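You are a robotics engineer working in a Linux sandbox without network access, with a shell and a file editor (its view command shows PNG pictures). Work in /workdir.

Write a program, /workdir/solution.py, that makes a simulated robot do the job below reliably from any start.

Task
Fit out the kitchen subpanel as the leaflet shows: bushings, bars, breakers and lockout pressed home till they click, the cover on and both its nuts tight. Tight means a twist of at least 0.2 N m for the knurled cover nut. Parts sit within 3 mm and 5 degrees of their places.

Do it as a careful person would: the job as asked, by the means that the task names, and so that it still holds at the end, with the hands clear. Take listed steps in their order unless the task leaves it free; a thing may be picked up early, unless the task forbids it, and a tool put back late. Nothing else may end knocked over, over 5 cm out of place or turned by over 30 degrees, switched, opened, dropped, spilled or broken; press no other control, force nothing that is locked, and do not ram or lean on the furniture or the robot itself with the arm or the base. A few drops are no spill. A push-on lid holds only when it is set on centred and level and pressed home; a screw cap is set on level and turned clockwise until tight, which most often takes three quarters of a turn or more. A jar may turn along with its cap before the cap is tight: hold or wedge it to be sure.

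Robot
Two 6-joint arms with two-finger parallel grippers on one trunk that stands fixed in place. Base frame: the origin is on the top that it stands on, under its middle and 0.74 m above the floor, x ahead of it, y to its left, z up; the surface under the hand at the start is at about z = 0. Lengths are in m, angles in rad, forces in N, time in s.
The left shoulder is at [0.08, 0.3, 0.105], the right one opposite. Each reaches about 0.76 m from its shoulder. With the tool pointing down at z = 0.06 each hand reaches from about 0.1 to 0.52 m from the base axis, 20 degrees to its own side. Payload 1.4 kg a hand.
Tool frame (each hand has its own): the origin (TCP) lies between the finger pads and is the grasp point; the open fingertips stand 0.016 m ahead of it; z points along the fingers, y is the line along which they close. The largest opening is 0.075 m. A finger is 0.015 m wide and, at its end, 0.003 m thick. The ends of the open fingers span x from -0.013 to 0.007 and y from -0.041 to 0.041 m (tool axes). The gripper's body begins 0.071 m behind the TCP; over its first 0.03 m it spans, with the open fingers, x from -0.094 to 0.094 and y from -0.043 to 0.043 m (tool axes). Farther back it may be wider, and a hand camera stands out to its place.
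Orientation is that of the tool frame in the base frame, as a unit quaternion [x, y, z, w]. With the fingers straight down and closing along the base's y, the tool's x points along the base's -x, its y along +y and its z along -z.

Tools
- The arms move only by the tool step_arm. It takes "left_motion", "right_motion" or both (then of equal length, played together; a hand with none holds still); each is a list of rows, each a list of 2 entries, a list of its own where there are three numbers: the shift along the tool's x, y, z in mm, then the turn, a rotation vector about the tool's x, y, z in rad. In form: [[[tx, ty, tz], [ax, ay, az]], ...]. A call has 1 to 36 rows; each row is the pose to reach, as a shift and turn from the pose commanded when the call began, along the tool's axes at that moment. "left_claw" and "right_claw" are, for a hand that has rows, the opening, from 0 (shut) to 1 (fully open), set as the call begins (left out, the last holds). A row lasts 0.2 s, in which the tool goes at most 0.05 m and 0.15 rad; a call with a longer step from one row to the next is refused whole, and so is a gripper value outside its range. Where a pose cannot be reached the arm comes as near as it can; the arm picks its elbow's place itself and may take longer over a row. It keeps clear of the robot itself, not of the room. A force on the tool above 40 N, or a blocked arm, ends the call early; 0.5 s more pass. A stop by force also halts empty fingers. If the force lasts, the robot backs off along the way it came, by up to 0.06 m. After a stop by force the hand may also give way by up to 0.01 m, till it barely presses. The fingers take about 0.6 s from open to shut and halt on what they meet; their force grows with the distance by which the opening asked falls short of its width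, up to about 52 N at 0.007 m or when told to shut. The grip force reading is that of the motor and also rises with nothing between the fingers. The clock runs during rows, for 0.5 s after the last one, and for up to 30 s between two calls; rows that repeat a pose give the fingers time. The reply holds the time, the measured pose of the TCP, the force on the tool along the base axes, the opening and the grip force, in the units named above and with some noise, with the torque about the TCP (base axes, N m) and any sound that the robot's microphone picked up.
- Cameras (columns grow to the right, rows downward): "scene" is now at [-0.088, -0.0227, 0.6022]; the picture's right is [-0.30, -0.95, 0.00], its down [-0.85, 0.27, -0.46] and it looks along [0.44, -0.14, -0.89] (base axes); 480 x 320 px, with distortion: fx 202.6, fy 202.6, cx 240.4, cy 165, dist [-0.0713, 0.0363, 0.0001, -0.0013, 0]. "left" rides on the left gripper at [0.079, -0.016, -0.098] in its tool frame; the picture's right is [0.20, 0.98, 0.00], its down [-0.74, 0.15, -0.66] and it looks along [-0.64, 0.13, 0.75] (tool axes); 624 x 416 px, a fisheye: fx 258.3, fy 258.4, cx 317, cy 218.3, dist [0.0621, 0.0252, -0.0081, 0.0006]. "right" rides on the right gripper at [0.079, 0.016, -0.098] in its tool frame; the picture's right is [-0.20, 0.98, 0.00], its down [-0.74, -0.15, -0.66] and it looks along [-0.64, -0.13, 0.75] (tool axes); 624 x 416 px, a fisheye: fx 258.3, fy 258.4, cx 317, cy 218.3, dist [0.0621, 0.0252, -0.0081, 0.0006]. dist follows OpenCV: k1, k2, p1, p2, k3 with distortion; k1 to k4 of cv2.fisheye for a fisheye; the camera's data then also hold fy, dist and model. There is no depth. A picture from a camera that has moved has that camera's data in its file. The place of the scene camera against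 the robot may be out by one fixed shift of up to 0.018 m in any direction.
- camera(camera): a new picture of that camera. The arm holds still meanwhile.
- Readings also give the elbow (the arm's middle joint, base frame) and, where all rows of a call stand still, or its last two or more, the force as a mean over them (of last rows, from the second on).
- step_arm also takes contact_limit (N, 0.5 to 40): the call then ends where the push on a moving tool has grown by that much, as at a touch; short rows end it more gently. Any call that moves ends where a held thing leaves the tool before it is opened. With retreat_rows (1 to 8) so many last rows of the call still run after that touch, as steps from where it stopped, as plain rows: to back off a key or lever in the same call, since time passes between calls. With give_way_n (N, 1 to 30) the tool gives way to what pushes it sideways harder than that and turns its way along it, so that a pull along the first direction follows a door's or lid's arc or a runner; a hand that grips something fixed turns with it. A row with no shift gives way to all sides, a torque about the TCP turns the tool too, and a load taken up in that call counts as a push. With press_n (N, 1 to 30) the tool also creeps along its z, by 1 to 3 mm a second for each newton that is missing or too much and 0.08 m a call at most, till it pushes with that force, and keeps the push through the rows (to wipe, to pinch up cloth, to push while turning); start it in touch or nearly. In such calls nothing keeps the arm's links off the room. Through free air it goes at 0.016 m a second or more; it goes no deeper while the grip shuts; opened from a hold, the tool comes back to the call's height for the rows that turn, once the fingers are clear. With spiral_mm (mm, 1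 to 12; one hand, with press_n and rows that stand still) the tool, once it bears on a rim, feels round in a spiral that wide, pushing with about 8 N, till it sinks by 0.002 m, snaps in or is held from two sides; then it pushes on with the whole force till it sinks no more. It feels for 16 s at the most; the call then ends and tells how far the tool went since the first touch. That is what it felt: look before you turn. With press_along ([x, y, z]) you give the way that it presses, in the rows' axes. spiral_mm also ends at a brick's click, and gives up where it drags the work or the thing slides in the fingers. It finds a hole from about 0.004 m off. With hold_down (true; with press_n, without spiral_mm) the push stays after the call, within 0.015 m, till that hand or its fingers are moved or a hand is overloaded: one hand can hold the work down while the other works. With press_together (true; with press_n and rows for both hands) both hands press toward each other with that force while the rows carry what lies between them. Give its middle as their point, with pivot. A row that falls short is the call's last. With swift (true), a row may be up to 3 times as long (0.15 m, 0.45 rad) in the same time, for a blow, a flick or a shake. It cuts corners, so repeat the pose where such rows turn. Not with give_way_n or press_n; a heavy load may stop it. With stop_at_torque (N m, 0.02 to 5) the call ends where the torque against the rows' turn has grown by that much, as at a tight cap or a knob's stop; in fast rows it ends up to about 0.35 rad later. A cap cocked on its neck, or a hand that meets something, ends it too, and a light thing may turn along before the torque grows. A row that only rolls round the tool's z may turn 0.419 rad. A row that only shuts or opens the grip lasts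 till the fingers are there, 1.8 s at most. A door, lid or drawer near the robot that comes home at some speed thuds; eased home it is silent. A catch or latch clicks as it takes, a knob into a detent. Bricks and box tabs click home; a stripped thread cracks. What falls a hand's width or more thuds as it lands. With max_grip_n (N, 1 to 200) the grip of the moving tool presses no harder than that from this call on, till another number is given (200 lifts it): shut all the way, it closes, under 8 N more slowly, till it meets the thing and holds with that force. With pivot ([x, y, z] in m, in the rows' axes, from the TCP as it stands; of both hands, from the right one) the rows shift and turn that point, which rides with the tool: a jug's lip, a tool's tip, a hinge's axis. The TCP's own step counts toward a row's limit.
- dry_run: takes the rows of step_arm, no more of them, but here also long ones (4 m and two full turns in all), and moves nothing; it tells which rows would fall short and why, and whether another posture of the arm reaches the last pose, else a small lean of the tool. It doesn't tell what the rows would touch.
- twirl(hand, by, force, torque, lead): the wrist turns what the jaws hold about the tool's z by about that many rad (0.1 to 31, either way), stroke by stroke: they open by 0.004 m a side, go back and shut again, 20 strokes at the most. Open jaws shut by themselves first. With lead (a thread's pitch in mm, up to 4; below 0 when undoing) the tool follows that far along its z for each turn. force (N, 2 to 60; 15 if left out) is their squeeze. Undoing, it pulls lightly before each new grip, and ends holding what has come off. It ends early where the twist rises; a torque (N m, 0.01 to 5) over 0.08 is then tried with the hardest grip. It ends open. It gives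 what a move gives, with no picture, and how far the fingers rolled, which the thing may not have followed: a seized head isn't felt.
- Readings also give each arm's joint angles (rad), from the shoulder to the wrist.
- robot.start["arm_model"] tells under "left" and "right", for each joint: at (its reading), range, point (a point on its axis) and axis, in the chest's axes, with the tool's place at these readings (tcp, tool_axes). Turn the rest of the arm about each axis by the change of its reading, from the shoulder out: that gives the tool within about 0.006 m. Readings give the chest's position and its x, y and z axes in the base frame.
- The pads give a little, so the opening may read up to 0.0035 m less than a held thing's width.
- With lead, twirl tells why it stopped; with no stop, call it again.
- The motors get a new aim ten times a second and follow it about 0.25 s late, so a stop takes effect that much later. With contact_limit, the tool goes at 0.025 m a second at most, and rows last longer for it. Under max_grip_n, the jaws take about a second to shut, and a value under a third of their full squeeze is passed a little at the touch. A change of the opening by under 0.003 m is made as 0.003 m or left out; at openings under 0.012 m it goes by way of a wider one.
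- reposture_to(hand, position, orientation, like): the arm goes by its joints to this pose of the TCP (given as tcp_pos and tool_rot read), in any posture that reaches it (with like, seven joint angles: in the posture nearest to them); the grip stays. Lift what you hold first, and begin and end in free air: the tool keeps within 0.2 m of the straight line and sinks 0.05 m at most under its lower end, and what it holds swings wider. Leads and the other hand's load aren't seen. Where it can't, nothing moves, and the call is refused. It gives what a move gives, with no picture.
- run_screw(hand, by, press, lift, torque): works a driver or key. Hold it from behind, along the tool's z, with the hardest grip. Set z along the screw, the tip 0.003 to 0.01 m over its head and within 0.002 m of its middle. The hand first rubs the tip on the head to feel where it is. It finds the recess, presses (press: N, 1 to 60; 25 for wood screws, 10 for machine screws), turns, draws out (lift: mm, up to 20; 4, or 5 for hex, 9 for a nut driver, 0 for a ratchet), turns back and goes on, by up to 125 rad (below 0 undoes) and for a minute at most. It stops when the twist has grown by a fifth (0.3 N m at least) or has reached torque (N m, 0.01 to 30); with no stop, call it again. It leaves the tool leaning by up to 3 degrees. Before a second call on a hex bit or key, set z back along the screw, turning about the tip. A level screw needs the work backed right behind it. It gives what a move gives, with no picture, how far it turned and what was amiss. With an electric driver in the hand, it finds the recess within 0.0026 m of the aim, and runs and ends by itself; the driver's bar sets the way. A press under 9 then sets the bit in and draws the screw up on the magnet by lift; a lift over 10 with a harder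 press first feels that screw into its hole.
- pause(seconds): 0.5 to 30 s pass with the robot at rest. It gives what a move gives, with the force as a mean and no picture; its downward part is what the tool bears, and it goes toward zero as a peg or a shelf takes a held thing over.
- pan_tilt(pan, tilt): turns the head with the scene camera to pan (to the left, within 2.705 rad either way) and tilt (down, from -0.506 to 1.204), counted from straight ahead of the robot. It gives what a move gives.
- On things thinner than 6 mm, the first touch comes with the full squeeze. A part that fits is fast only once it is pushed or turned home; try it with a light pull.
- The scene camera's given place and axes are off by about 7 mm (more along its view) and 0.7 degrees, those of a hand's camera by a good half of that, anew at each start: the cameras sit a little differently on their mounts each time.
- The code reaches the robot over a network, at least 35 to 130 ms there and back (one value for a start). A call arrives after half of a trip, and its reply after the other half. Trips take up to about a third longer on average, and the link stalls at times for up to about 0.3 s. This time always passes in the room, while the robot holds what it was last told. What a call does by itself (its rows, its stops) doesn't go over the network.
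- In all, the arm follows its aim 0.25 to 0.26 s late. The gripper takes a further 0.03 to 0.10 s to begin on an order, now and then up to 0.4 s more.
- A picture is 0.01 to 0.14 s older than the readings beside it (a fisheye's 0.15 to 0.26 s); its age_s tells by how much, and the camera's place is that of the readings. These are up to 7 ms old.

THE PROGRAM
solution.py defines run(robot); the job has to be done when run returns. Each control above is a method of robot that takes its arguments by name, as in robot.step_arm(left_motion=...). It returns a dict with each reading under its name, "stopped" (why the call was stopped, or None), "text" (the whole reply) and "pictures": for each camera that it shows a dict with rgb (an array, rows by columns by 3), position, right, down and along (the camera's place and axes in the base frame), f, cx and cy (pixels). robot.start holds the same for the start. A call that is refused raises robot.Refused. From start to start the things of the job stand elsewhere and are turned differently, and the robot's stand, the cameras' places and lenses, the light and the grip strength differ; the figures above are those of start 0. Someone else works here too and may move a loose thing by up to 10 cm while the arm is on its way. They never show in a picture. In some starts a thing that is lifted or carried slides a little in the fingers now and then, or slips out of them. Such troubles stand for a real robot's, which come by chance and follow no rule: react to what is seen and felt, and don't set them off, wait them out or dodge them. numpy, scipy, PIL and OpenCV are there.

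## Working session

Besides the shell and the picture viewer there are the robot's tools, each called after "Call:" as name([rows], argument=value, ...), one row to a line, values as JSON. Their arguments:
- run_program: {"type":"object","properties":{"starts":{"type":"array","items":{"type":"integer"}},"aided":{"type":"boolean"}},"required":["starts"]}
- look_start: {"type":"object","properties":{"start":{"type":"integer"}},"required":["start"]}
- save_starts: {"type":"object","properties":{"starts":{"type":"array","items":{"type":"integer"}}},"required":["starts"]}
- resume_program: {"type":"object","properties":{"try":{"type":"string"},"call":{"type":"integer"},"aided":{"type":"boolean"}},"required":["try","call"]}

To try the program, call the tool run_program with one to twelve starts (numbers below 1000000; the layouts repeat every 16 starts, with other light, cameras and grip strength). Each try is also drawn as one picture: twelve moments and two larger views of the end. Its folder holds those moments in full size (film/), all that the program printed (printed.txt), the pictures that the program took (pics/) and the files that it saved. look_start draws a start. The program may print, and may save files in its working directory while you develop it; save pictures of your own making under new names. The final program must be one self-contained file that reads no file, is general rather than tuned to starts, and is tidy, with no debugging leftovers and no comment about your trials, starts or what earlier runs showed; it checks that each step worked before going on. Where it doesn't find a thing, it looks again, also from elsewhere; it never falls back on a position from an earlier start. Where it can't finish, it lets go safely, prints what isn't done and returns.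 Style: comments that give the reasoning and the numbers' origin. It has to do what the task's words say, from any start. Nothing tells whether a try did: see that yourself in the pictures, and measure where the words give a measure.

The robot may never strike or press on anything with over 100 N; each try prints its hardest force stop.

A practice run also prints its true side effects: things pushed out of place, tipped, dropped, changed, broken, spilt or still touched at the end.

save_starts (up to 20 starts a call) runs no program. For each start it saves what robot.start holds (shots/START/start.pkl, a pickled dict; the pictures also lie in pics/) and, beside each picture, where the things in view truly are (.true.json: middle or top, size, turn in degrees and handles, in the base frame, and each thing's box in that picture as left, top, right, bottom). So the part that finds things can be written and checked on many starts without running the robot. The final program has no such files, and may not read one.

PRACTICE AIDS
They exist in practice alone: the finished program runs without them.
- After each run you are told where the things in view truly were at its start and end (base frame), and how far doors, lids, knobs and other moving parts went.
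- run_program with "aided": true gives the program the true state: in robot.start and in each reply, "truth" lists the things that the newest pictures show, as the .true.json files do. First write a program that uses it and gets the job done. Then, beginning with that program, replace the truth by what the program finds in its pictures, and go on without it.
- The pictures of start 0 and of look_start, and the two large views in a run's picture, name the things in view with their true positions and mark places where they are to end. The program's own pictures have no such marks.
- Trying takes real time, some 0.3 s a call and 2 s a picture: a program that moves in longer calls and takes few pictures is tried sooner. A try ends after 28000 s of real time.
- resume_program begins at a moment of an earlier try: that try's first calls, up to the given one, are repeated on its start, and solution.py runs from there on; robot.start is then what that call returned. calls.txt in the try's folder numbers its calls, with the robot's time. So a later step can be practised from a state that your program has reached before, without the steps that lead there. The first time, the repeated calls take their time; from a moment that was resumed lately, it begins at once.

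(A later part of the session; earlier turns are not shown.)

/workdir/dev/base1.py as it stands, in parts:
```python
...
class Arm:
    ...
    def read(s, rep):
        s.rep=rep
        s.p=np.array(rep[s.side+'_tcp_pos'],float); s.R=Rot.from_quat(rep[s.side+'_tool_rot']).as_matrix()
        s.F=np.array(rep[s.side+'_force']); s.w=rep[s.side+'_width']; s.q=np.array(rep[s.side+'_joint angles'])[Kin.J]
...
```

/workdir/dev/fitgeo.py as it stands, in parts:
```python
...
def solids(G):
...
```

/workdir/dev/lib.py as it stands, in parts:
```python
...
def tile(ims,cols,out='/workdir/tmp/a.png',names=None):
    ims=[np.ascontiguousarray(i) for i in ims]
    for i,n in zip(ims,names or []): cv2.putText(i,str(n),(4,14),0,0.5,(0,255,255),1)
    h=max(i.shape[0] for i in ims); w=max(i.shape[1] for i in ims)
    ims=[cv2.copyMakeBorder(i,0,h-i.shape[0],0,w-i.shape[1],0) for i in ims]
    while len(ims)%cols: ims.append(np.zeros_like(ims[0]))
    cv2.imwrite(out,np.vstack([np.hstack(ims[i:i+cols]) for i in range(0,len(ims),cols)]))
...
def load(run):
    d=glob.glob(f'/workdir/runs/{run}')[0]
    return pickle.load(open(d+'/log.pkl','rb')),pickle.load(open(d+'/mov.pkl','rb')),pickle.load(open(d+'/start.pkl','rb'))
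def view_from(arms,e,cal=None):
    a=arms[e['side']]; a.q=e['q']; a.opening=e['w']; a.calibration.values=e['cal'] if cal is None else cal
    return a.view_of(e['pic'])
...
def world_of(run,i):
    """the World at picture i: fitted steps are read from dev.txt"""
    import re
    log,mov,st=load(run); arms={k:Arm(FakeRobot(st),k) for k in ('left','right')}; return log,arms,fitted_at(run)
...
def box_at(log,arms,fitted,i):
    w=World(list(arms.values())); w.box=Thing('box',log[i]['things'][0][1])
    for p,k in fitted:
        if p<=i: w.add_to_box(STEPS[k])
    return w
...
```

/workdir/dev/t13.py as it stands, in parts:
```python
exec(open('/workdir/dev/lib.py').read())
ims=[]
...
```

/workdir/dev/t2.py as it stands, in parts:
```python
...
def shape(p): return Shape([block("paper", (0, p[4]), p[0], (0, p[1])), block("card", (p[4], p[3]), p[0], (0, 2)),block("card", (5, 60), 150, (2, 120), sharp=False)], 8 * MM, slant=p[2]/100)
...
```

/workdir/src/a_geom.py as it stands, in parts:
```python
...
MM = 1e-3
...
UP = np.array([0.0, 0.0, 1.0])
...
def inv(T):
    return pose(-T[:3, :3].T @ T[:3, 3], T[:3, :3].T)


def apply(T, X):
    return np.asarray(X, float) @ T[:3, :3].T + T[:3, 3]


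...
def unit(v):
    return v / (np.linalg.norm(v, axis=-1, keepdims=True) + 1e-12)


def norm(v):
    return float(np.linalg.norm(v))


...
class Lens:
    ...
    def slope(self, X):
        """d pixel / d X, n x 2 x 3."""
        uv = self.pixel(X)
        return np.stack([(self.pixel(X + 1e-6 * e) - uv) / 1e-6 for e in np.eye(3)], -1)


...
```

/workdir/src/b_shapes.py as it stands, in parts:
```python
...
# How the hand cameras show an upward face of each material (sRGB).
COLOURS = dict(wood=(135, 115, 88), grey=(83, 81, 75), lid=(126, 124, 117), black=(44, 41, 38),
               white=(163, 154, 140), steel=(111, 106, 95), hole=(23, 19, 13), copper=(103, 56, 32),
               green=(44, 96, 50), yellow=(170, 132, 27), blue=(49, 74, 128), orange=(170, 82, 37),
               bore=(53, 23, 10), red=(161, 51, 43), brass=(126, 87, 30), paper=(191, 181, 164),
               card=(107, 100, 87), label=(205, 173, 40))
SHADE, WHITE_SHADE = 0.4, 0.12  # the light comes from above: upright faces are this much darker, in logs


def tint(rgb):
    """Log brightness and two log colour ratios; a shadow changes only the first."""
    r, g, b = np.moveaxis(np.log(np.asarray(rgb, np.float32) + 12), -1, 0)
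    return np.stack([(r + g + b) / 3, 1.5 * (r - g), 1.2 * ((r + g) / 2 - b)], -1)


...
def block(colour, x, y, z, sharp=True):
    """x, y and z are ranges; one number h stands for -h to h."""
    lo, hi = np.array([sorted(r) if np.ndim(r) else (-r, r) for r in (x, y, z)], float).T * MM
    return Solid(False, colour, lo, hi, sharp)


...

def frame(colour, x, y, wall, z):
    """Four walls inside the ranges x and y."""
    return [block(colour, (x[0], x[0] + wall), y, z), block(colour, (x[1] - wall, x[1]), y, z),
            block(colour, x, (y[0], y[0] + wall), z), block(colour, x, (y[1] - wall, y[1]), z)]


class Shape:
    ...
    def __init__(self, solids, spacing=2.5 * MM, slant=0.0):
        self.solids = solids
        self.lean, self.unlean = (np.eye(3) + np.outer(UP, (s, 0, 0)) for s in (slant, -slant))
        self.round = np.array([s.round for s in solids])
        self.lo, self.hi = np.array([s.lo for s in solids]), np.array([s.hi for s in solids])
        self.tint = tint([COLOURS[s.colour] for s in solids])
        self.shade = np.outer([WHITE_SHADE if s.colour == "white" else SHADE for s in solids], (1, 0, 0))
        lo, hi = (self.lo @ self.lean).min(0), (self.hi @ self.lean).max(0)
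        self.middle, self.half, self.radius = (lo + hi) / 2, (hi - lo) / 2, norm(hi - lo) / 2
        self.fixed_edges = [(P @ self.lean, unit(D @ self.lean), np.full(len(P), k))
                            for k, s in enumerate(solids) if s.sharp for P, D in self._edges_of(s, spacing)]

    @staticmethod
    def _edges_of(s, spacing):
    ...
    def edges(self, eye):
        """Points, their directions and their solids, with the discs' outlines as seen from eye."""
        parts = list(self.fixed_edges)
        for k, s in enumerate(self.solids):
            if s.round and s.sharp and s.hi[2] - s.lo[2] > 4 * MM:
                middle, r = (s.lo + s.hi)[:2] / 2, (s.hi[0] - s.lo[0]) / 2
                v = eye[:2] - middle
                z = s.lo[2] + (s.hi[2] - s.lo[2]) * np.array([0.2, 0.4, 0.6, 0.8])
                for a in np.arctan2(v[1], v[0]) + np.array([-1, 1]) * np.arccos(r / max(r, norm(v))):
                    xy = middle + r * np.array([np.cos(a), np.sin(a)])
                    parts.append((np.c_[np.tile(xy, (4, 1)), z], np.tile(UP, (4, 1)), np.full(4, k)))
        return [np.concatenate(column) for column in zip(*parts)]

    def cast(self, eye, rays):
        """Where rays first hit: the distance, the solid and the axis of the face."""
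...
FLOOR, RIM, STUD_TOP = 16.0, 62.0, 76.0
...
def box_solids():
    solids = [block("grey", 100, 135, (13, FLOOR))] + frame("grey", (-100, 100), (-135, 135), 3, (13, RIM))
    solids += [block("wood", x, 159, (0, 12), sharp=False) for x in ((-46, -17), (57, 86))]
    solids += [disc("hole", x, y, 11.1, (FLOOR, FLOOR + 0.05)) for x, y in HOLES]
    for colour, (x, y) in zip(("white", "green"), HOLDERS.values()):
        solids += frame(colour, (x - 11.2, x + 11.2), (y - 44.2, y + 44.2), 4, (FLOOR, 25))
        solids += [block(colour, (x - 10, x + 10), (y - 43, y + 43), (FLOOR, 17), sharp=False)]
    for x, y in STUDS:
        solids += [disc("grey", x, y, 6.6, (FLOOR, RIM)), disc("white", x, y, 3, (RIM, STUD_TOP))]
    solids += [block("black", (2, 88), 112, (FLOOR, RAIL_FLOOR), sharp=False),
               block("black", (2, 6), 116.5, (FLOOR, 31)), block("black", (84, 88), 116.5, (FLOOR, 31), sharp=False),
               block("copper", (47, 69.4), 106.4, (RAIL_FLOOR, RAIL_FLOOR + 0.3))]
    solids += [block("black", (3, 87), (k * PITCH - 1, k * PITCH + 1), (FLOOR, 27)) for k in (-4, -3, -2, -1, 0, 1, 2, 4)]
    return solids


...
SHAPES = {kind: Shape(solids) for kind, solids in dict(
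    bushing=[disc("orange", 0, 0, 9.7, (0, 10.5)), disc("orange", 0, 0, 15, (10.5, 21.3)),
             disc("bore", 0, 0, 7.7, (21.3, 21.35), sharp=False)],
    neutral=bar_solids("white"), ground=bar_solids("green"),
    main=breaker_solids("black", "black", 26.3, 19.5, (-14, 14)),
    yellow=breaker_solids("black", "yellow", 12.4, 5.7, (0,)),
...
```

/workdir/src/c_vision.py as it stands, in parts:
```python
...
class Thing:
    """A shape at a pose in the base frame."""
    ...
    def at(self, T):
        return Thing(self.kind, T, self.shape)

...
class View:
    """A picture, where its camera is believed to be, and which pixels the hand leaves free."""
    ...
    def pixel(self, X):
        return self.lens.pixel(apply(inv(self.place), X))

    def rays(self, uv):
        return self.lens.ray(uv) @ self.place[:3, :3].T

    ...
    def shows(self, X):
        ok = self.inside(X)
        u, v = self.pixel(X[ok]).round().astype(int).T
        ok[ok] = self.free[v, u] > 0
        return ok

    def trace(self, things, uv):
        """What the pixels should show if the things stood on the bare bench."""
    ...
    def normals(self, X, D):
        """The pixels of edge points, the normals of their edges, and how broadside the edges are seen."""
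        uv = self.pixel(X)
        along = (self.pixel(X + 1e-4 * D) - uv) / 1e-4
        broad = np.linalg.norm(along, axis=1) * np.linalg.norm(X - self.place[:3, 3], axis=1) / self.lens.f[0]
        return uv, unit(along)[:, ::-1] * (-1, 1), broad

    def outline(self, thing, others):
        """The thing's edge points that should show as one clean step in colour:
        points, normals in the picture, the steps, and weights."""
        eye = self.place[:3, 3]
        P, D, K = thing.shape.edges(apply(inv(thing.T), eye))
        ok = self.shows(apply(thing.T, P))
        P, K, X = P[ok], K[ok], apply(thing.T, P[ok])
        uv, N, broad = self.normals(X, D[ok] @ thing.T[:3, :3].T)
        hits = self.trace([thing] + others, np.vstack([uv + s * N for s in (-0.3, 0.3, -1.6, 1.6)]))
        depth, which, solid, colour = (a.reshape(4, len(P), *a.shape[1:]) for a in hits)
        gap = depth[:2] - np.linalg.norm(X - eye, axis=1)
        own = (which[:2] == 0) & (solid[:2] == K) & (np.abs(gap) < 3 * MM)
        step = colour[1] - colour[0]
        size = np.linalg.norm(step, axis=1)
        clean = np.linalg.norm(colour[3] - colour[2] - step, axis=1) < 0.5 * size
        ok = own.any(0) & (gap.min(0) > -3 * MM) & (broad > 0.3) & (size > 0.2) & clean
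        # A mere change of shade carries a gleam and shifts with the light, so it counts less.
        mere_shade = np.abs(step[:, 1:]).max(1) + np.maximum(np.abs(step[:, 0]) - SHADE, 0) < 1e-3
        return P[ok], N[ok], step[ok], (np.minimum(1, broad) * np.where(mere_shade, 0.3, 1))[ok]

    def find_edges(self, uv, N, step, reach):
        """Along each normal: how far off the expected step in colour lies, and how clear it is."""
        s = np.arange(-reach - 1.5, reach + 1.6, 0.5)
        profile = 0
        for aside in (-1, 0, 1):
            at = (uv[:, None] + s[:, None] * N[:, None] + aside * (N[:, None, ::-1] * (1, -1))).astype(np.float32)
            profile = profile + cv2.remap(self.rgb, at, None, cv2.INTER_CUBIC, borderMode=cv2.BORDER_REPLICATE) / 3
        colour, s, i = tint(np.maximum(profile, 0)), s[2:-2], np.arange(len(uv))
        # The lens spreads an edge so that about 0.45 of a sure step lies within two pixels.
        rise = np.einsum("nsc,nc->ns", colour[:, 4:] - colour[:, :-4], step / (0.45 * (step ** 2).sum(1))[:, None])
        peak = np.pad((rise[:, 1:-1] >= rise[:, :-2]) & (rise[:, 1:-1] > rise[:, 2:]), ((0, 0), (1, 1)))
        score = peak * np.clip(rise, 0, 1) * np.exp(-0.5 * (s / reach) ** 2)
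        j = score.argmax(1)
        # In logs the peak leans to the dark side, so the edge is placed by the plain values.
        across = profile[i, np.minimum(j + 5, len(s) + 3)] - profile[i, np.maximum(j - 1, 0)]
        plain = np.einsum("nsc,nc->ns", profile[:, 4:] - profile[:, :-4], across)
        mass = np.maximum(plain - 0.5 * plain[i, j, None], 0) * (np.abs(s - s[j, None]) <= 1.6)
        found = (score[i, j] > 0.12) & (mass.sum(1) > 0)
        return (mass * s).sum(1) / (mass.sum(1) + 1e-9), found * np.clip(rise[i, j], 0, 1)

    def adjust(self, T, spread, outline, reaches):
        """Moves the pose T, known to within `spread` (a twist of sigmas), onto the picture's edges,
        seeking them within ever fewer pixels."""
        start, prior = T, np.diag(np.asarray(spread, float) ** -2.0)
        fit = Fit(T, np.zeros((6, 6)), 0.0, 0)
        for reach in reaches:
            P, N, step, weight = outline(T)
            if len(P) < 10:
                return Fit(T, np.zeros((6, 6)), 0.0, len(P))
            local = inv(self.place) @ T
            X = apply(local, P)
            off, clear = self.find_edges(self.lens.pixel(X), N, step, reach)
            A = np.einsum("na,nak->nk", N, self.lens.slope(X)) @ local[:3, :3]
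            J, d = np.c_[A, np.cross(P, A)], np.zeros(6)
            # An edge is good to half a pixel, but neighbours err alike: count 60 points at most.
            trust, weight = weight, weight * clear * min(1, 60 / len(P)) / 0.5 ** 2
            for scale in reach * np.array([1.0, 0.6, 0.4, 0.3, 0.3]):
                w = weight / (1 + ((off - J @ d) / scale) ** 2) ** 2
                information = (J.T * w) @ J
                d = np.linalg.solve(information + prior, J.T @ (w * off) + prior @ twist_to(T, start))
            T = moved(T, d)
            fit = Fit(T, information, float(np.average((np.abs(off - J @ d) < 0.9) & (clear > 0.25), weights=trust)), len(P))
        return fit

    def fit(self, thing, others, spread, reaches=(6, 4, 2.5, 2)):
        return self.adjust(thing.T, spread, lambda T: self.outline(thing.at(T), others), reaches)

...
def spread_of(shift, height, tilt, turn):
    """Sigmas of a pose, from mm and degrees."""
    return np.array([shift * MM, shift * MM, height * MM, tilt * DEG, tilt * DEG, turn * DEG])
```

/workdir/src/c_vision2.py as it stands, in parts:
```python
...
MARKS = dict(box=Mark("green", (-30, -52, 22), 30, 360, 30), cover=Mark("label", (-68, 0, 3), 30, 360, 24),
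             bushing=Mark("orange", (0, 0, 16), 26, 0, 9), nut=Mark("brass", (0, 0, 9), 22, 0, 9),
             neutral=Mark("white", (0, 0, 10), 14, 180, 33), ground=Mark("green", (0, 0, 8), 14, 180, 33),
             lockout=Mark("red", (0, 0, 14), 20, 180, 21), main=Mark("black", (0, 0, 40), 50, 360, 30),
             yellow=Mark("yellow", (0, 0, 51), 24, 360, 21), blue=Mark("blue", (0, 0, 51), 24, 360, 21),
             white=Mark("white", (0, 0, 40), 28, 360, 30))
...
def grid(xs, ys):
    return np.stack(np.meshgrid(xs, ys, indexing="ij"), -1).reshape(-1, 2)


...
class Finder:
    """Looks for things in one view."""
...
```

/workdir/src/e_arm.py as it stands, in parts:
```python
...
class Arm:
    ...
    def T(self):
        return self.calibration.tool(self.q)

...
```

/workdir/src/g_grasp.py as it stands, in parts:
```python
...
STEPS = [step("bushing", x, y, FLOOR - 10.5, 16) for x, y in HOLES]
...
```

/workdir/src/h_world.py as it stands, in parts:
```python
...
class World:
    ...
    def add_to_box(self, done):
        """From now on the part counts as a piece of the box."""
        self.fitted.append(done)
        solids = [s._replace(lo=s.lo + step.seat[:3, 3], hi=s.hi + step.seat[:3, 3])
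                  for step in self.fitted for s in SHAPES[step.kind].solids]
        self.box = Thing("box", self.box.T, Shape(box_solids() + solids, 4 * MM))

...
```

View /workdir/tmp/a.png

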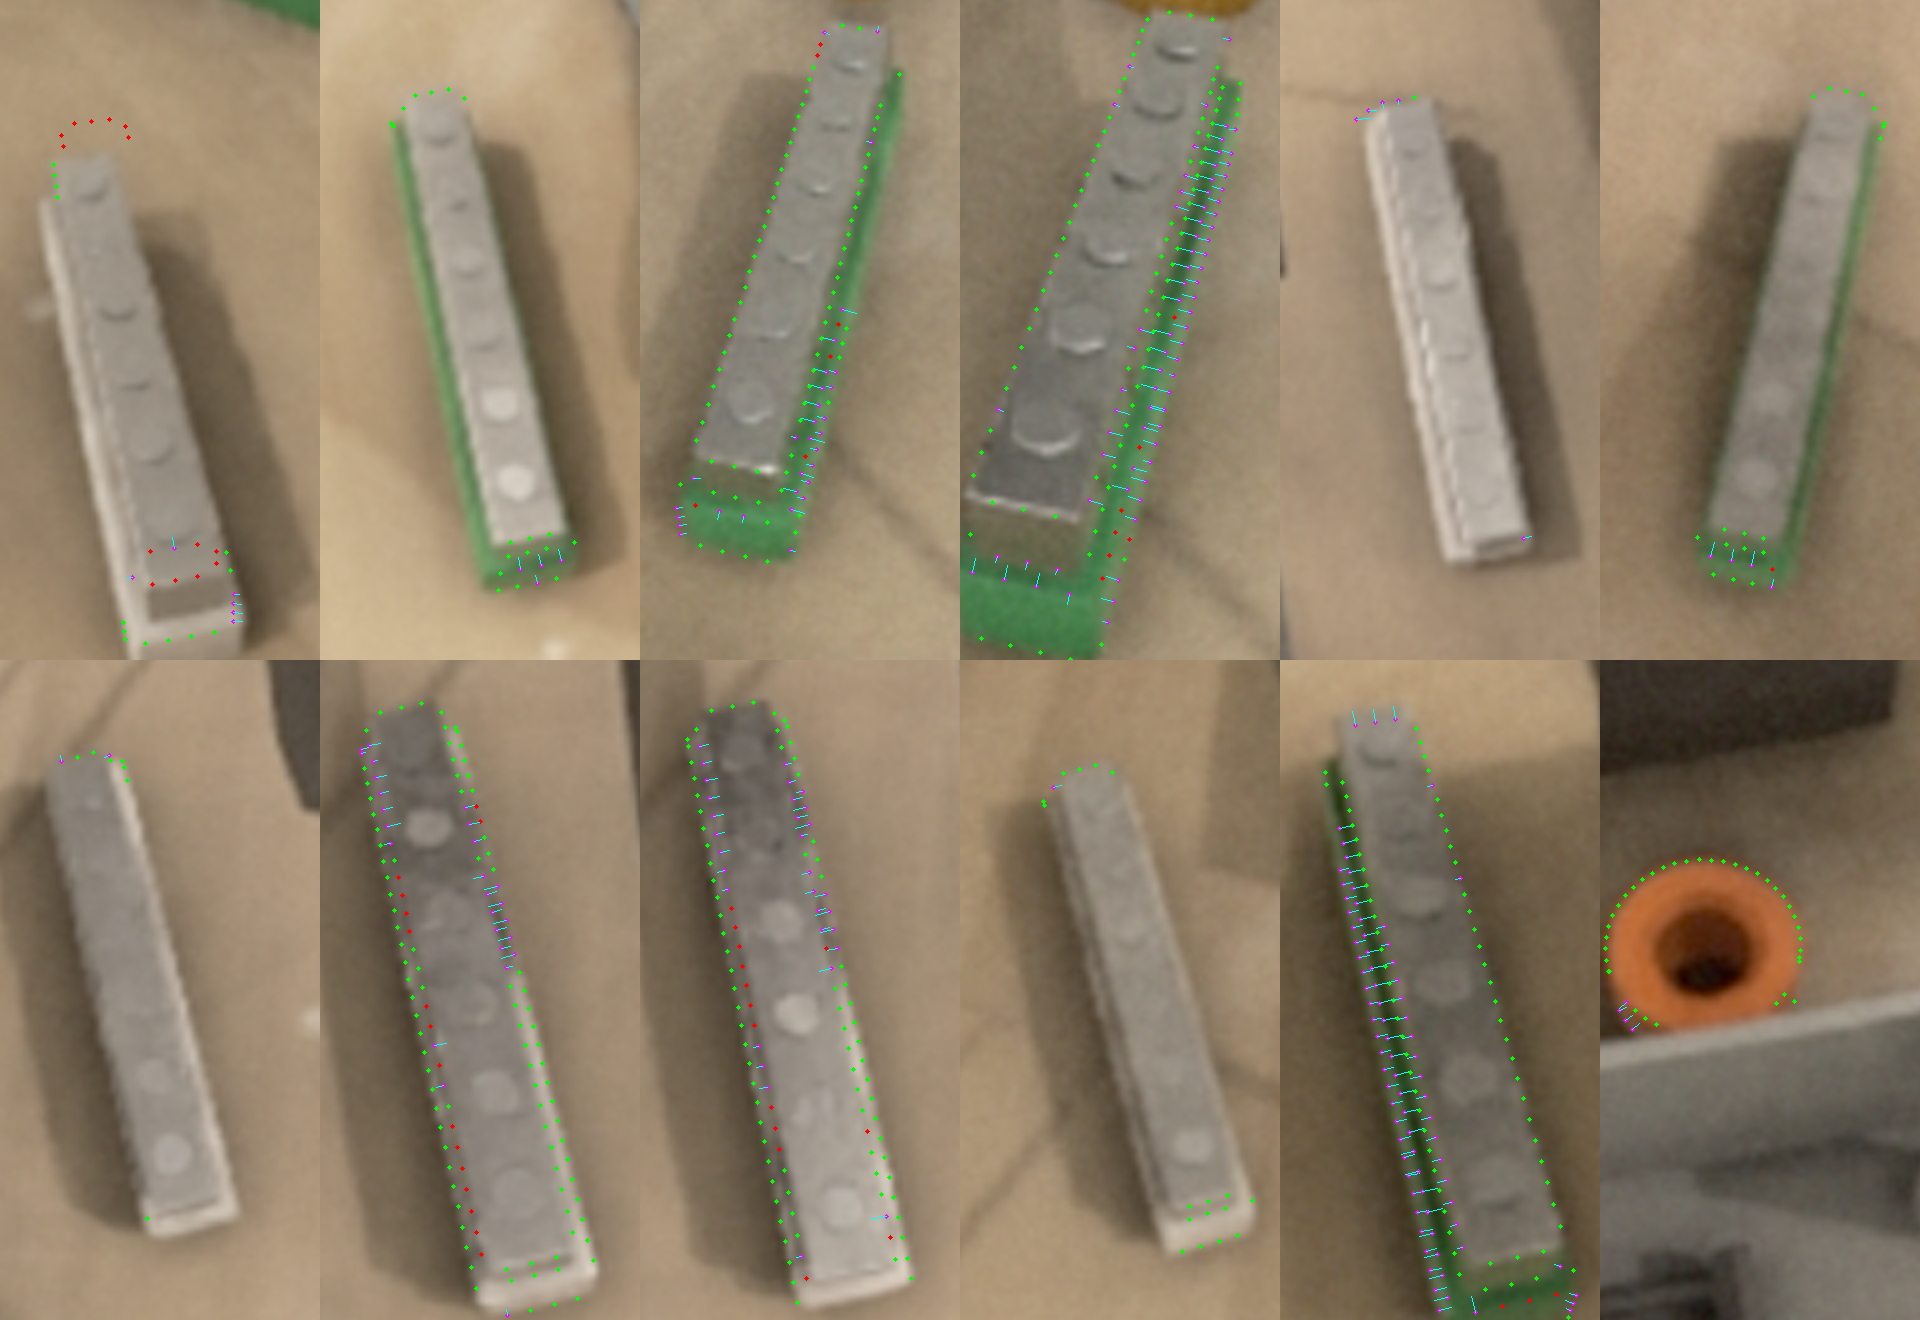

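```bash
cd /workdir; cat > dev/mkset2.py <<'E'
# pictures of the right hand with the box and the part at work, refitted
exec(open('/workdir/dev/lib.py').read())
out=[]
for run in sys.argv[1:]:
    log,arms,fitted=world_of(run,0)
    for i,e in enumerate(log):
        if e['name']=='cal' or not e['things']: continue
        v=view_from(arms,e); a=arms[e['side']]; w=box_at(log,arms,fitted,i+(e['name']=='check'))
        things=[Thing(*t) for t in e['things'][1:]]
        held=[Thing(e['held'][0],a.T@e['held'][1])] if e['held'] else []
        out.append(dict(run=run,i=i,name=e['name'],pic=e['pic'],place=v.place,free=v.free,box=w.box.T,fitted=[k for p,k in fitted if p<=i+(e['name']=='check')],things=[(t.kind,t.T) for t in things],held=[(t.kind,t.T) for t in held],tcp=a.T))
pickle.dump(out,open('/workdir/tmp/set2.pkl','wb')); print(len(out))
E
cat >> dev/lib.py <<'E'
_BOXES={}
def box_shape(fitted):
    key=tuple(fitted)
    if key not in _BOXES:
        w=World([]); w.box=Thing('box',np.eye(4))
        for k in fitted: w.add_to_box(STEPS[k])
        _BOXES[key]=w.box.shape
    return _BOXES[key]
def set2():
    for e in pickle.load(open('/workdir/tmp/set2.pkl','rb')):
        v=View(e['pic'],e['place']); v.free=e['free']
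        yield e,v,Thing('box',e['box'],box_shape(e['fitted'])),[Thing(*t) for t in e['things']],[Thing(*t) for t in e['held']]
E
python dev/mkset2.py 010_start7 010_start9 010_start10 009_start7 009_start10
cat > dev/t14.py <<'E'
exec(open('/workdir/dev/lib.py').read())
from collections import defaultdict
acc=defaultdict(list)
def faces(v,F,t,others,tag):
    P=apply(t.T,t.shape.edges(UP)[0]); uv=v.pixel(P); lo=np.maximum(uv.min(0),0).astype(int); hi=np.minimum(uv.max(0),np.array(v.lens.size)-1).astype(int)
    st=2 if t.kind=='box' else 1
    us,vs=np.arange(lo[0],hi[0],st),np.arange(lo[1],hi[1],st); g=grid(us,vs)
    if not len(g): return
    h=v.trace([t]+others,g); eye=apply(inv(t.T),v.place[:3,3]); rays=v.rays(g)@t.T[:3,:3]
    _,solid,face=t.shape.cast(eye,rays); X=eye+rays*np.where(np.isfinite(h.depth),h.depth,0)[:,None]
    mid=(t.shape.lo+t.shape.hi)[solid]/2; ii=np.arange(len(g))
    outer=(np.sign(X[ii,face]-mid[ii,face])==np.sign(X[ii,face]))
    cls=np.where(face==2,0,np.where(outer,1,2)); lab=np.where((h.thing==0)&(v.free[g[:,1],g[:,0]]>0),solid*3+cls,-1).reshape(len(us),-1).astype(np.float32)
    ok=(cv2.erode(lab,np.ones((3,3)))==cv2.dilate(lab,np.ones((3,3)))).ravel(); lab=lab.ravel().astype(int)
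    for l in np.unique(lab[ok]):
        m=ok&(lab==l)
        if l>=0 and m.sum()>=4:
            k=l//3
            if t.kind=='box' and k>=len(SHAPES['box'].solids): continue
            name=(tag,'wall' if t.kind=='box' and 1<=k<=4 else t.shape.solids[k].colour+('' if t.kind=='box' and k else str(k)),'TOI'[l%3] if t.kind=='box' and 1<=k<=4 else 'TSS'[l%3])
            acc[name].append(np.median(F.tint[g[m,1],g[m,0]],0))
for n,(e,v,box,things,held) in enumerate(set2()):
    F=Finder(v)
    if e['name'] in('align','check') and n%2==0:
        f=v.fit(box,things+held,spread_of(6,6,1.5,1.5),(8,5,3,2,2))
        if f.share>0.58: faces(v,F,box.at(f.T),things+held,'box')
    elif e['name']=='pick' and not held:
        for t in things:
            if t.kind in MARKS and norm(t.middle-v.place[:3,3])<0.24:
                o=[box]+[x for x in things if x is not t]; f=v.fit(t,o,spread_of(5,3,1,5))
                if f.share>0.55 and f.count>30: faces(v,F,t.at(f.T),o,t.kind)
print('wood',tint(COLOURS['wood']))
for k in sorted(acc):
    a=np.array(acc[k])
    if len(a)>=5:
        m=np.median(a,0); L=np.percentile(a[:,0],[10,90]); l,x,y=m; r_g=x/1.5; rg_b=y/1.2; g=l-r_g/6+rg_b/3-r_g/3*0; g=l+rg_b/3-r_g/2; 
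        print(k,len(a),m.round(2),L.round(2),(np.exp([g+r_g,g,g+r_g/2-rg_b])-12).round())
E
python dev/t14.py
```

```text
412
wood [4.813 0.219 0.375]
('blue', 'black0', 'S') 52 [3.74 0.18 0.28] [3.58 4.01] [36. 31. 24.]
('blue', 'black0', 'T') 55 [3.91 0.06 0.08] [3.78 4.03] [40. 38. 36.]
('blue', 'black2', 'S') 44 [ 3.6  -0.02 -0.23] [3.52 3.81] [22. 23. 29.]
('blue', 'black2', 'T') 41 [4.04 0.06 0.09] [3.84 4.17] [48. 45. 42.]
('blue', 'blue1', 'S') 55 [ 4.12 -0.54 -0.84] [4.03 4.33] [29. 46. 86.]
('blue', 'blue1', 'T') 51 [ 4.46 -0.48 -0.78] [4.33 4.67] [ 47.  69. 121.]
('blue', 'steel3', 'T') 36 [ 4.45  0.   -0.06] [4.27 4.77] [72. 72. 76.]
('box', 'black', 'S') 76 [3.32 0.1  0.13] [3.07 3.72] [18. 16. 14.]
('box', 'black', 'T') 68 [3.77 0.09 0.12] [3.53 3.87] [34. 32. 28.]
('box', 'copper', 'T') 40 [4.02 0.79 0.9 ] [3.81 4.08] [81. 43. 22.]
('box', 'green', 'S') 23 [ 3.8  -0.97  0.29] [3.6  4.14] [23. 55. 26.]
('box', 'green', 'T') 108 [ 4.32 -0.95  0.28] [4.17 4.43] [ 47. 100.  53.]
('box', 'grey', 'S') 107 [4.27 0.05 0.1 ] [4.17 4.42] [63. 61. 56.]
('box', 'grey', 'T') 26 [4.6  0.05 0.1 ] [4.52 4.71] [92. 89. 82.]
('box', 'grey0', 'T') 46 [4.34 0.05 0.1 ] [4.18 4.45] [69. 66. 61.]
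('box', 'hole', 'T') 37 [3.28 0.21 0.34] [3.01 3.61] [19. 15. 10.]
('box', 'wall', 'I') 146 [4.13 0.05 0.11] [3.74 4.29] [53. 51. 46.]
('box', 'wall', 'O') 17 [4.84 0.11 0.2 ] [4.73 4.89] [127. 117. 101.]
('box', 'wall', 'T') 33 [4.78 0.05 0.11] [4.33 4.95] [113. 109. 100.]
('box', 'white', 'S') 52 [4.66 0.08 0.15] [4.39 5.02] [101.  96.  86.]
('box', 'white', 'T') 134 [4.93 0.07 0.13] [4.57 5.11] [135. 128. 116.]
('box', 'wood', 'S') 5 [4.36 0.2  0.37] [4.19 4.5 ] [81. 69. 52.]
('box', 'wood', 'T') 22 [4.73 0.19 0.37] [4.32 4.83] [122. 106.  81.]
('bushing', 'bore2', 'T') 60 [3.65 1.04 1.13] [3.37 3.82] [62. 25.  9.]
('bushing', 'orange1', 'S') 54 [4.35 0.94 1.12] [4.1  4.49] [133.  65.  30.]
('bushing', 'orange1', 'T') 60 [4.61 0.98 1.25] [4.44 4.75] [185.  90.  38.]
('cover', 'black4', 'S') 15 [3.85 0.07 0.12] [3.69 4.23] [38. 35. 32.]
('cover', 'black4', 'T') 9 [4.14 0.07 0.1 ] [4.02 4.7 ] [54. 51. 47.]
('cover', 'label5', 'T') 9 [4.89 0.18 1.28] [4.84 5.07] [189. 167.  53.]
('cover', 'lid0', 'T') 11 [4.98 0.03 0.08] [4.94 5.18] [138. 135. 126.]
('cover', 'lid1', 'T') 12 [4.94 0.04 0.1 ] [4.66 5.11] [134. 129. 120.]
('cover', 'lid2', 'T') 7 [4.8  0.04 0.09] [4.77 4.85] [115. 112. 104.]
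('cover', 'lid3', 'T') 9 [5.1  0.04 0.1 ] [4.91 5.16] [159. 155. 144.]
('cover', 'white6', 'T') 12 [5.11 0.07 0.18] [4.88 5.38] [166. 158. 137.]
('ground', 'green0', 'S') 15 [ 4.38 -0.53  0.38] [3.84 4.51] [63. 94. 53.]
('ground', 'green0', 'T') 19 [ 4.31 -0.39  0.34] [3.93 4.36] [60. 81. 49.]
('ground', 'steel1', 'S') 12 [ 4.42 -0.11  0.34] [4.2  4.53] [76. 83. 57.]
('ground', 'steel1', 'T') 19 [4.92 0.04 0.11] [4.51 5.07] [132. 128. 117.]
('lockout', 'red0', 'S') 8 [4.11 1.61 0.92] [4.01 4.22] [122.  34.  24.]
('lockout', 'red0', 'T') 8 [4.47 1.49 0.76] [4.38 4.55] [166.  54.  45.]
('neutral', 'steel1', 'T') 11 [4.78 0.06 0.12] [4.69 4.96] [113. 108.  99.]
('neutral', 'white0', 'S') 7 [5.04 0.13 0.22] [4.66 5.11] [159. 146. 125.]
('neutral', 'white0', 'T') 9 [5.06 0.1  0.18] [4.68 5.16] [159. 148. 130.]
('nut', 'bore1', 'T') 14 [3.44 0.67 1.38] [3.27 3.54] [45. 24.  2.]
('nut', 'brass0', 'S') 16 [4.22 0.55 1.33] [4.08 4.3 ] [106.  70.  21.]
('nut', 'brass0', 'T') 16 [4.62 0.42 1.11] [4.29 4.71] [147. 108.  43.]
('white', 'white0', 'S') 5 [5.07 0.09 0.18] [5.   5.14] [160. 150. 132.]
('white', 'white0', 'T') 5 [5.25 0.06 0.12] [5.1  5.26] [188. 181. 166.]
('white', 'white1', 'S') 5 [5.09 0.07 0.15] [5.03 5.23] [162. 154. 138.]
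('white', 'white1', 'T') 5 [5.01 0.07 0.13] [4.99 5.27] [147. 140. 128.]
('yellow', 'black0', 'S') 53 [3.83 0.17 0.27] [3.67 4.22] [40. 35. 28.]
('yellow', 'black0', 'T') 51 [3.91 0.13 0.23] [3.81 4.05] [44. 39. 32.]
('yellow', 'black2', 'S') 46 [3.75 0.29 0.67] [3.63 3.97] [44. 34. 17.]
('yellow', 'black2', 'T') 43 [4.   0.09 0.13] [3.84 4.13] [46. 43. 39.]
('yellow', 'steel3', 'T') 43 [4.56 0.16 0.34] [4.35 4.79] [98. 87. 67.]
('yellow', 'yellow1', 'S') 51 [4.36 0.39 2.1 ] [4.17 4.51] [148. 111.  12.]
('yellow', 'yellow1', 'T') 49 [4.55 0.36 1.67] [4.42 4.75] [157. 121.  25.]
```

```bash
cd /workdir; python - <<'E'
p='src/b_shapes.py'; s=open(p).read()
s=s.replace('grey=(83, 81, 75), lid=(126, 124, 117),','grey=(70, 68, 63), rim=(116, 111, 101), lid=(135, 132, 124),')
s=s.replace('steel=(111, 106, 95)','steel=(115, 110, 100)')
s=s.replace('''SHADE, WHITE_SHADE = 0.4, 0.12  # the light comes from above: upright faces are this much darker, in logs
''','''# The light comes from above: upright faces are this much darker, in logs, but for those that the bench lights up.
SHADE, LIT_SIDES = 0.4, dict(white=0.12, green=0.12, rim=0.0)
''')
s=s.replace('''[WHITE_SHADE if s.colour == "white" else SHADE for s in solids]''','''[LIT_SIDES.get(s.colour, SHADE) for s in solids]''')
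s=s.replace('''        self.fixed_edges = [(P @ self.lean, unit(D @ self.lean), np.full(len(P), k))
                            for k, s in enumerate(solids) if s.sharp for P, D in self._edges_of(s, spacing)]
''','''        # Points along one straight edge err alike, so each of a long edge's counts less.
        self.fixed_edges = [(P @ self.lean, unit(D @ self.lean), np.full(len(P), k), np.full(len(P), 0.6 if s.round else min(1, 2 / len(P) ** 0.5)))
                            for k, s in enumerate(solids) if s.sharp for P, D in self._edges_of(s, spacing)]
''')
s=s.replace('''"""Points, their directions and their solids, with the discs' outlines as seen from eye."""''','''"""Points, their directions, solids and weights, with the discs' outlines as seen from eye."""''')
s=s.replace("np.tile(UP, (4, 1)), np.full(4, k)))","np.tile(UP, (4, 1)), np.full(4, k), np.ones(4)))")
s=s.replace('''def frame(colour, x, y, wall, z):
    """Four walls inside the ranges x and y."""
    return [block(colour, (x[0], x[0] + wall), y, z), block(colour, (x[1] - wall, x[1]), y, z),
            block(colour, x, (y[0], y[0] + wall), z), block(colour, x, (y[1] - wall, y[1]), z)]
''','''def frame(colour, x, y, wall, z, sharp=True):
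    """Four walls inside the ranges x and y."""
    return [block(colour, (x[0], x[0] + wall), y, z, sharp), block(colour, (x[1] - wall, x[1]), y, z, sharp),
            block(colour, x, (y[0], y[0] + wall), z, sharp), block(colour, x, (y[1] - wall, y[1]), z, sharp)]
''')
s=s.replace('''    solids = [block("grey", 100, 135, (13, FLOOR))] + frame("grey", (-100, 100), (-135, 135), 3, (13, RIM))
''','''    solids = [block("grey", 98, 133, (14, FLOOR), sharp=False)] + frame("rim", (-100, 100), (-135, 135), 3, (13, RIM))
    solids += frame("grey", (-97, 97), (-132, 132), 0.05, (FLOOR, RIM - 0.05), sharp=False)  # the walls are dark inside
''')
open(p,'w').write(s)
p='src/c_vision.py'; s=open(p).read()
a=s.index("    def outline(self"); b=s.index("    def find_edges")
s=s[:a]+'''    def outline(self, thing, others):
        """The thing's edge points that should show as a step in colour:
        points, normals in the picture, the steps, and weights."""
        eye = self.place[:3, 3]
        edges = thing.shape.edges(apply(inv(thing.T), eye))
        shown = self.shows(apply(thing.T, edges[0]))
        P, D, K, weight = (column[shown] for column in edges)
        X = apply(thing.T, P)
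        uv, N, broad = self.normals(X, D @ thing.T[:3, :3].T)
        hits = self.trace([thing] + others, np.vstack([uv + s * N for s in (-0.3, 0.3, -1.6, 1.6)]))
        depth, which, solid, colour = (a.reshape(4, len(P), *a.shape[1:]) for a in hits)
        gap = depth[:2] - np.linalg.norm(X - eye, axis=1)
        own = (which[:2] == 0) & (solid[:2] == K) & (np.abs(gap) < 3 * MM)
        # The lens blurs edges that lie close together into one step, of which this edge must make a fair part.
        own_step, step = colour[1] - colour[0], colour[3] - colour[2]
        size = np.linalg.norm(step, axis=1)
        alone = np.linalg.norm(step - own_step, axis=1) < 0.5 * size
        # A mere change of shade carries a gleam and shifts with the light.
        mere_shade = np.abs(own_step[:, 1:]).max(1) + np.maximum(np.abs(own_step[:, 0]) - SHADE, 0) < 1e-3
        ok = own.any(0) & (gap.min(0) > -3 * MM) & (broad > 0.3) & (size > 0.2) \\
            & (alone | ~mere_shade & ((own_step * step).sum(1) > 0.35 * size ** 2))
        return P[ok], N[ok], step[ok], (weight * np.minimum(1, broad) * np.where(alone & ~mere_shade, 1, 0.3))[ok]

'''+s[b:]
s=s.replace('''            # An edge is good to half a pixel, but neighbours err alike: count 60 points at most.
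            trust, weight = weight, weight * clear * min(1, 60 / len(P)) / 0.5 ** 2''','''            # An edge is good to half a pixel, but neighbours err alike: count 60 points at most.
            trust, weight = weight, weight * clear * min(1, 60 / weight.sum()) / 0.5 ** 2''')
open(p,'w').write(s)
E
cat > dev/ba2.py <<'E'
# face offsets of a shape's solids from many pictures
exec(open('/workdir/dev/lib.py').read())
from scipy.spatial import cKDTree
def normal_eq(v,t,others,nsol):
    sh=t.shape; eye=apply(inv(t.T),v.place[:3,3]); PP,_,KK,_=sh.edges(eye)
    P,N,step,w=v.outline(t,others); K=KK[cKDTree(PP).query(P)[1]]
    local=inv(v.place)@t.T; X=apply(local,P); off,clear=v.find_edges(v.lens.pixel(X),N,step,2.5)
    A=np.einsum("na,nak->nk",N,v.lens.slope(X))@local[:3,:3]; J=np.c_[A,np.cross(P,A)]
    G=np.zeros((len(P),nsol*6))
    for i,(p,k) in enumerate(zip(P,K)):
        if k>=nsol: continue
        lo,hi=sh.lo[k],sh.hi[k]
        if sh.round[k]:
            r=unit((p-(lo+hi)/2)*(1,1,0)); G[i,k*6+0]=A[i,0]; G[i,k*6+1]=A[i,1]; G[i,k*6+3]=A[i]@r
        for ax in ([2] if sh.round[k] else range(3)):
            if abs(p[ax]-lo[ax])<1e-6: G[i,k*6+ax]=A[i,ax]
            if abs(p[ax]-hi[ax])<1e-6: G[i,k*6+3+ax]=A[i,ax]
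    ww=w*clear/(1+(off/1.2)**2)**2*min(1,60/w.sum())/0.25
    good=(np.abs(off)<0.9)&(clear>0.25)
    return J,G,ww,off,K,good,w
def solve(kind,data):
    sh=SHAPES[kind]; n=len(sh.solids); H=np.eye(6*n)/(0.7*MM)**2; g=np.zeros(6*n); found=np.zeros((n,2))
    for (J,G,w,off,K,good,w0),spread in data:
        Hj=(J.T*w)@J+np.diag(spread**-2.0); C=(G.T*w)@J; Hi=np.linalg.inv(Hj)
        f=min(1,12/len(data))
        H+=f*((G.T*w)@G-C@Hi@C.T); g+=f*(G.T@(w*off)-C@Hi@(J.T@(w*off)))
        for k in range(n): found[k]+=(w0[K==k]@good[K==k],w0[K==k].sum())
    d=np.linalg.solve(H,g).reshape(n,6)/MM; sd=np.sqrt(np.diag(np.linalg.inv(H))).reshape(n,6)/MM
    print('==',kind,len(data))
    for k,s in enumerate(sh.solids):
        if found[k,1]>0:
            val=np.r_[s.lo,s.hi]/MM; names='xl yl zl xh yh zh'.split()
            if s.round: val=np.r_[(s.lo+s.hi)[:2]/2,s.lo[2],(s.hi[0]-s.lo[0])/2,0,s.hi[2]]/MM; names='cx cy zl r - zh'.split()
            print(f"{k:2} {s.colour:7} found {found[k,0]/found[k,1]:.2f} w {found[k,1]/len(data):4.1f}",' '.join(f"{nm} {a:.1f}{b:+.1f}" for nm,a,b,c in zip(names,val,d[k],sd[k]) if c<0.45))
from collections import defaultdict
data=defaultdict(list); shares=defaultdict(list); want=sys.argv[1:]
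for n,(e,v,box,things,held) in enumerate(set2()):
    if 'box' in want and e['name'] in('align','check','survey') and norm(box.middle-v.place[:3,3])<0.3:
        S=spread_of(6,6,1.5,1.5); f=v.fit(box,things+held,S,(8,5,3,2,2)); shares['box'].append(f.share)
        if f.share>0.5: data['box'].append((normal_eq(v,box.at(f.T),things+held,len(SHAPES['box'].solids)),S))
    if e['name'] in('pick','survey','recover') and not held:
        for t in things:
            if t.kind in want and t.kind!='box' and norm(t.middle-v.place[:3,3])<0.27:
                S=spread_of(5,2,0.7,5); o=[box]+[x for x in things if x is not t]; f=v.fit(t,o,S,(8,5,3,2,2))
                if f.count>40: shares[t.kind].append(f.share)
                if f.share>0.55 and f.count>40: data[t.kind].append((normal_eq(v,t.at(f.T),o,len(t.shape.solids)),S))
for k in data: solve(k,data[k]); print('shares',np.percentile(shares[k],[0,5,25,50,75]).round(2),len(shares[k]))
E
python dev/ba2.py box
```

```text
== box 134
 1 rim     found 0.96 w 11.2 xl -100.0+0.1 xh -97.0-0.1 zh 62.0-0.4
 2 rim     found 0.77 w 14.6 xl 97.0-0.3 xh 100.0-0.4 zh 62.0-0.5
 3 rim     found 0.92 w 15.3 xl -100.0+0.2 yl -135.0+0.1 yh -132.0+0.1 zh 62.0-0.4
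 4 rim     found 0.83 w 13.1 xl -100.0+0.2 yl 132.0+0.1 yh 135.0-0.2 zh 62.0-0.6
11 hole    found 0.74 w  0.5 cx -68.0-0.2 r 11.1+0.2
12 hole    found 0.91 w  1.3 cx -68.0-0.1 cy 30.0+0.2 r 11.1+0.0
13 hole    found 0.86 w  2.4 cx -68.0-0.1 cy -30.0+0.2 r 11.1-0.0 zh 16.1-0.3
14 hole    found 0.80 w  5.2 cx -68.0-0.0 cy -90.0+0.2 r 11.1-0.0 zh 16.1-0.3
15 white   found 0.97 w  5.3 xl -41.2+0.1 zl 16.0+0.0
16 white   found 0.99 w  6.9 xh -18.8+0.0 zh 25.0-0.5
17 white   found 0.75 w  1.6 yl 7.8+0.1
18 white   found 0.92 w  1.7 yh 96.2-0.1
20 green   found 0.88 w  4.8 xl -41.2+0.1 zl 16.0+0.1
21 green   found 0.98 w  6.0 xh -18.8+0.1 zh 25.0-0.5
22 green   found 0.97 w  1.9 yl -96.2+0.2
23 green   found 0.71 w  1.7 yh -7.8-0.2
25 grey    found 0.57 w  2.9 cx -30.0-0.0 cy 119.0+0.0 r 6.6+0.0 zh 62.0-0.6
26 white   found 0.53 w  9.6 cx -30.0+0.1 cy 119.0-0.0 zl 62.0+0.0 r 3.0+0.0 zh 76.0-0.5
27 grey    found 0.62 w  2.4 cx -30.0-0.1 cy -119.0+0.3 r 6.6+0.0
28 white   found 0.70 w  9.3 cx -30.0+0.1 cy -119.0+0.1 zl 62.0+0.1 r 3.0-0.1 zh 76.0-0.2
30 black   found 0.36 w  7.0 xl 2.0-0.2 xh 6.0-0.2 yh 116.5-0.1 zh 31.0+0.1
32 copper  found 0.85 w 11.1 xl 47.0-0.4 yl -106.4-0.2 xh 69.4-0.0 yh 106.4-0.1 zh 19.8-0.1
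33 black   found 0.55 w  4.7 yl -113.0+0.4
34 black   found 0.71 w  2.2 yl -85.0+0.0 yh -83.0-0.2
35 black   found 0.79 w  2.0 yl -57.0+0.0 yh -55.0-0.1
36 black   found 0.78 w  1.8 yl -29.0+0.1 yh -27.0-0.1
37 black   found 0.78 w  1.5 yl -1.0+0.1 yh 1.0-0.1
38 black   found 0.80 w  1.1 yl 27.0+0.0 yh 29.0-0.0
39 black   found 0.76 w  0.7 yl 55.0+0.0 yh 57.0-0.0
40 black   found 0.22 w  2.2 yh 113.0-0.2
shares [0.   0.71 0.76 0.81 0.83] 136
```

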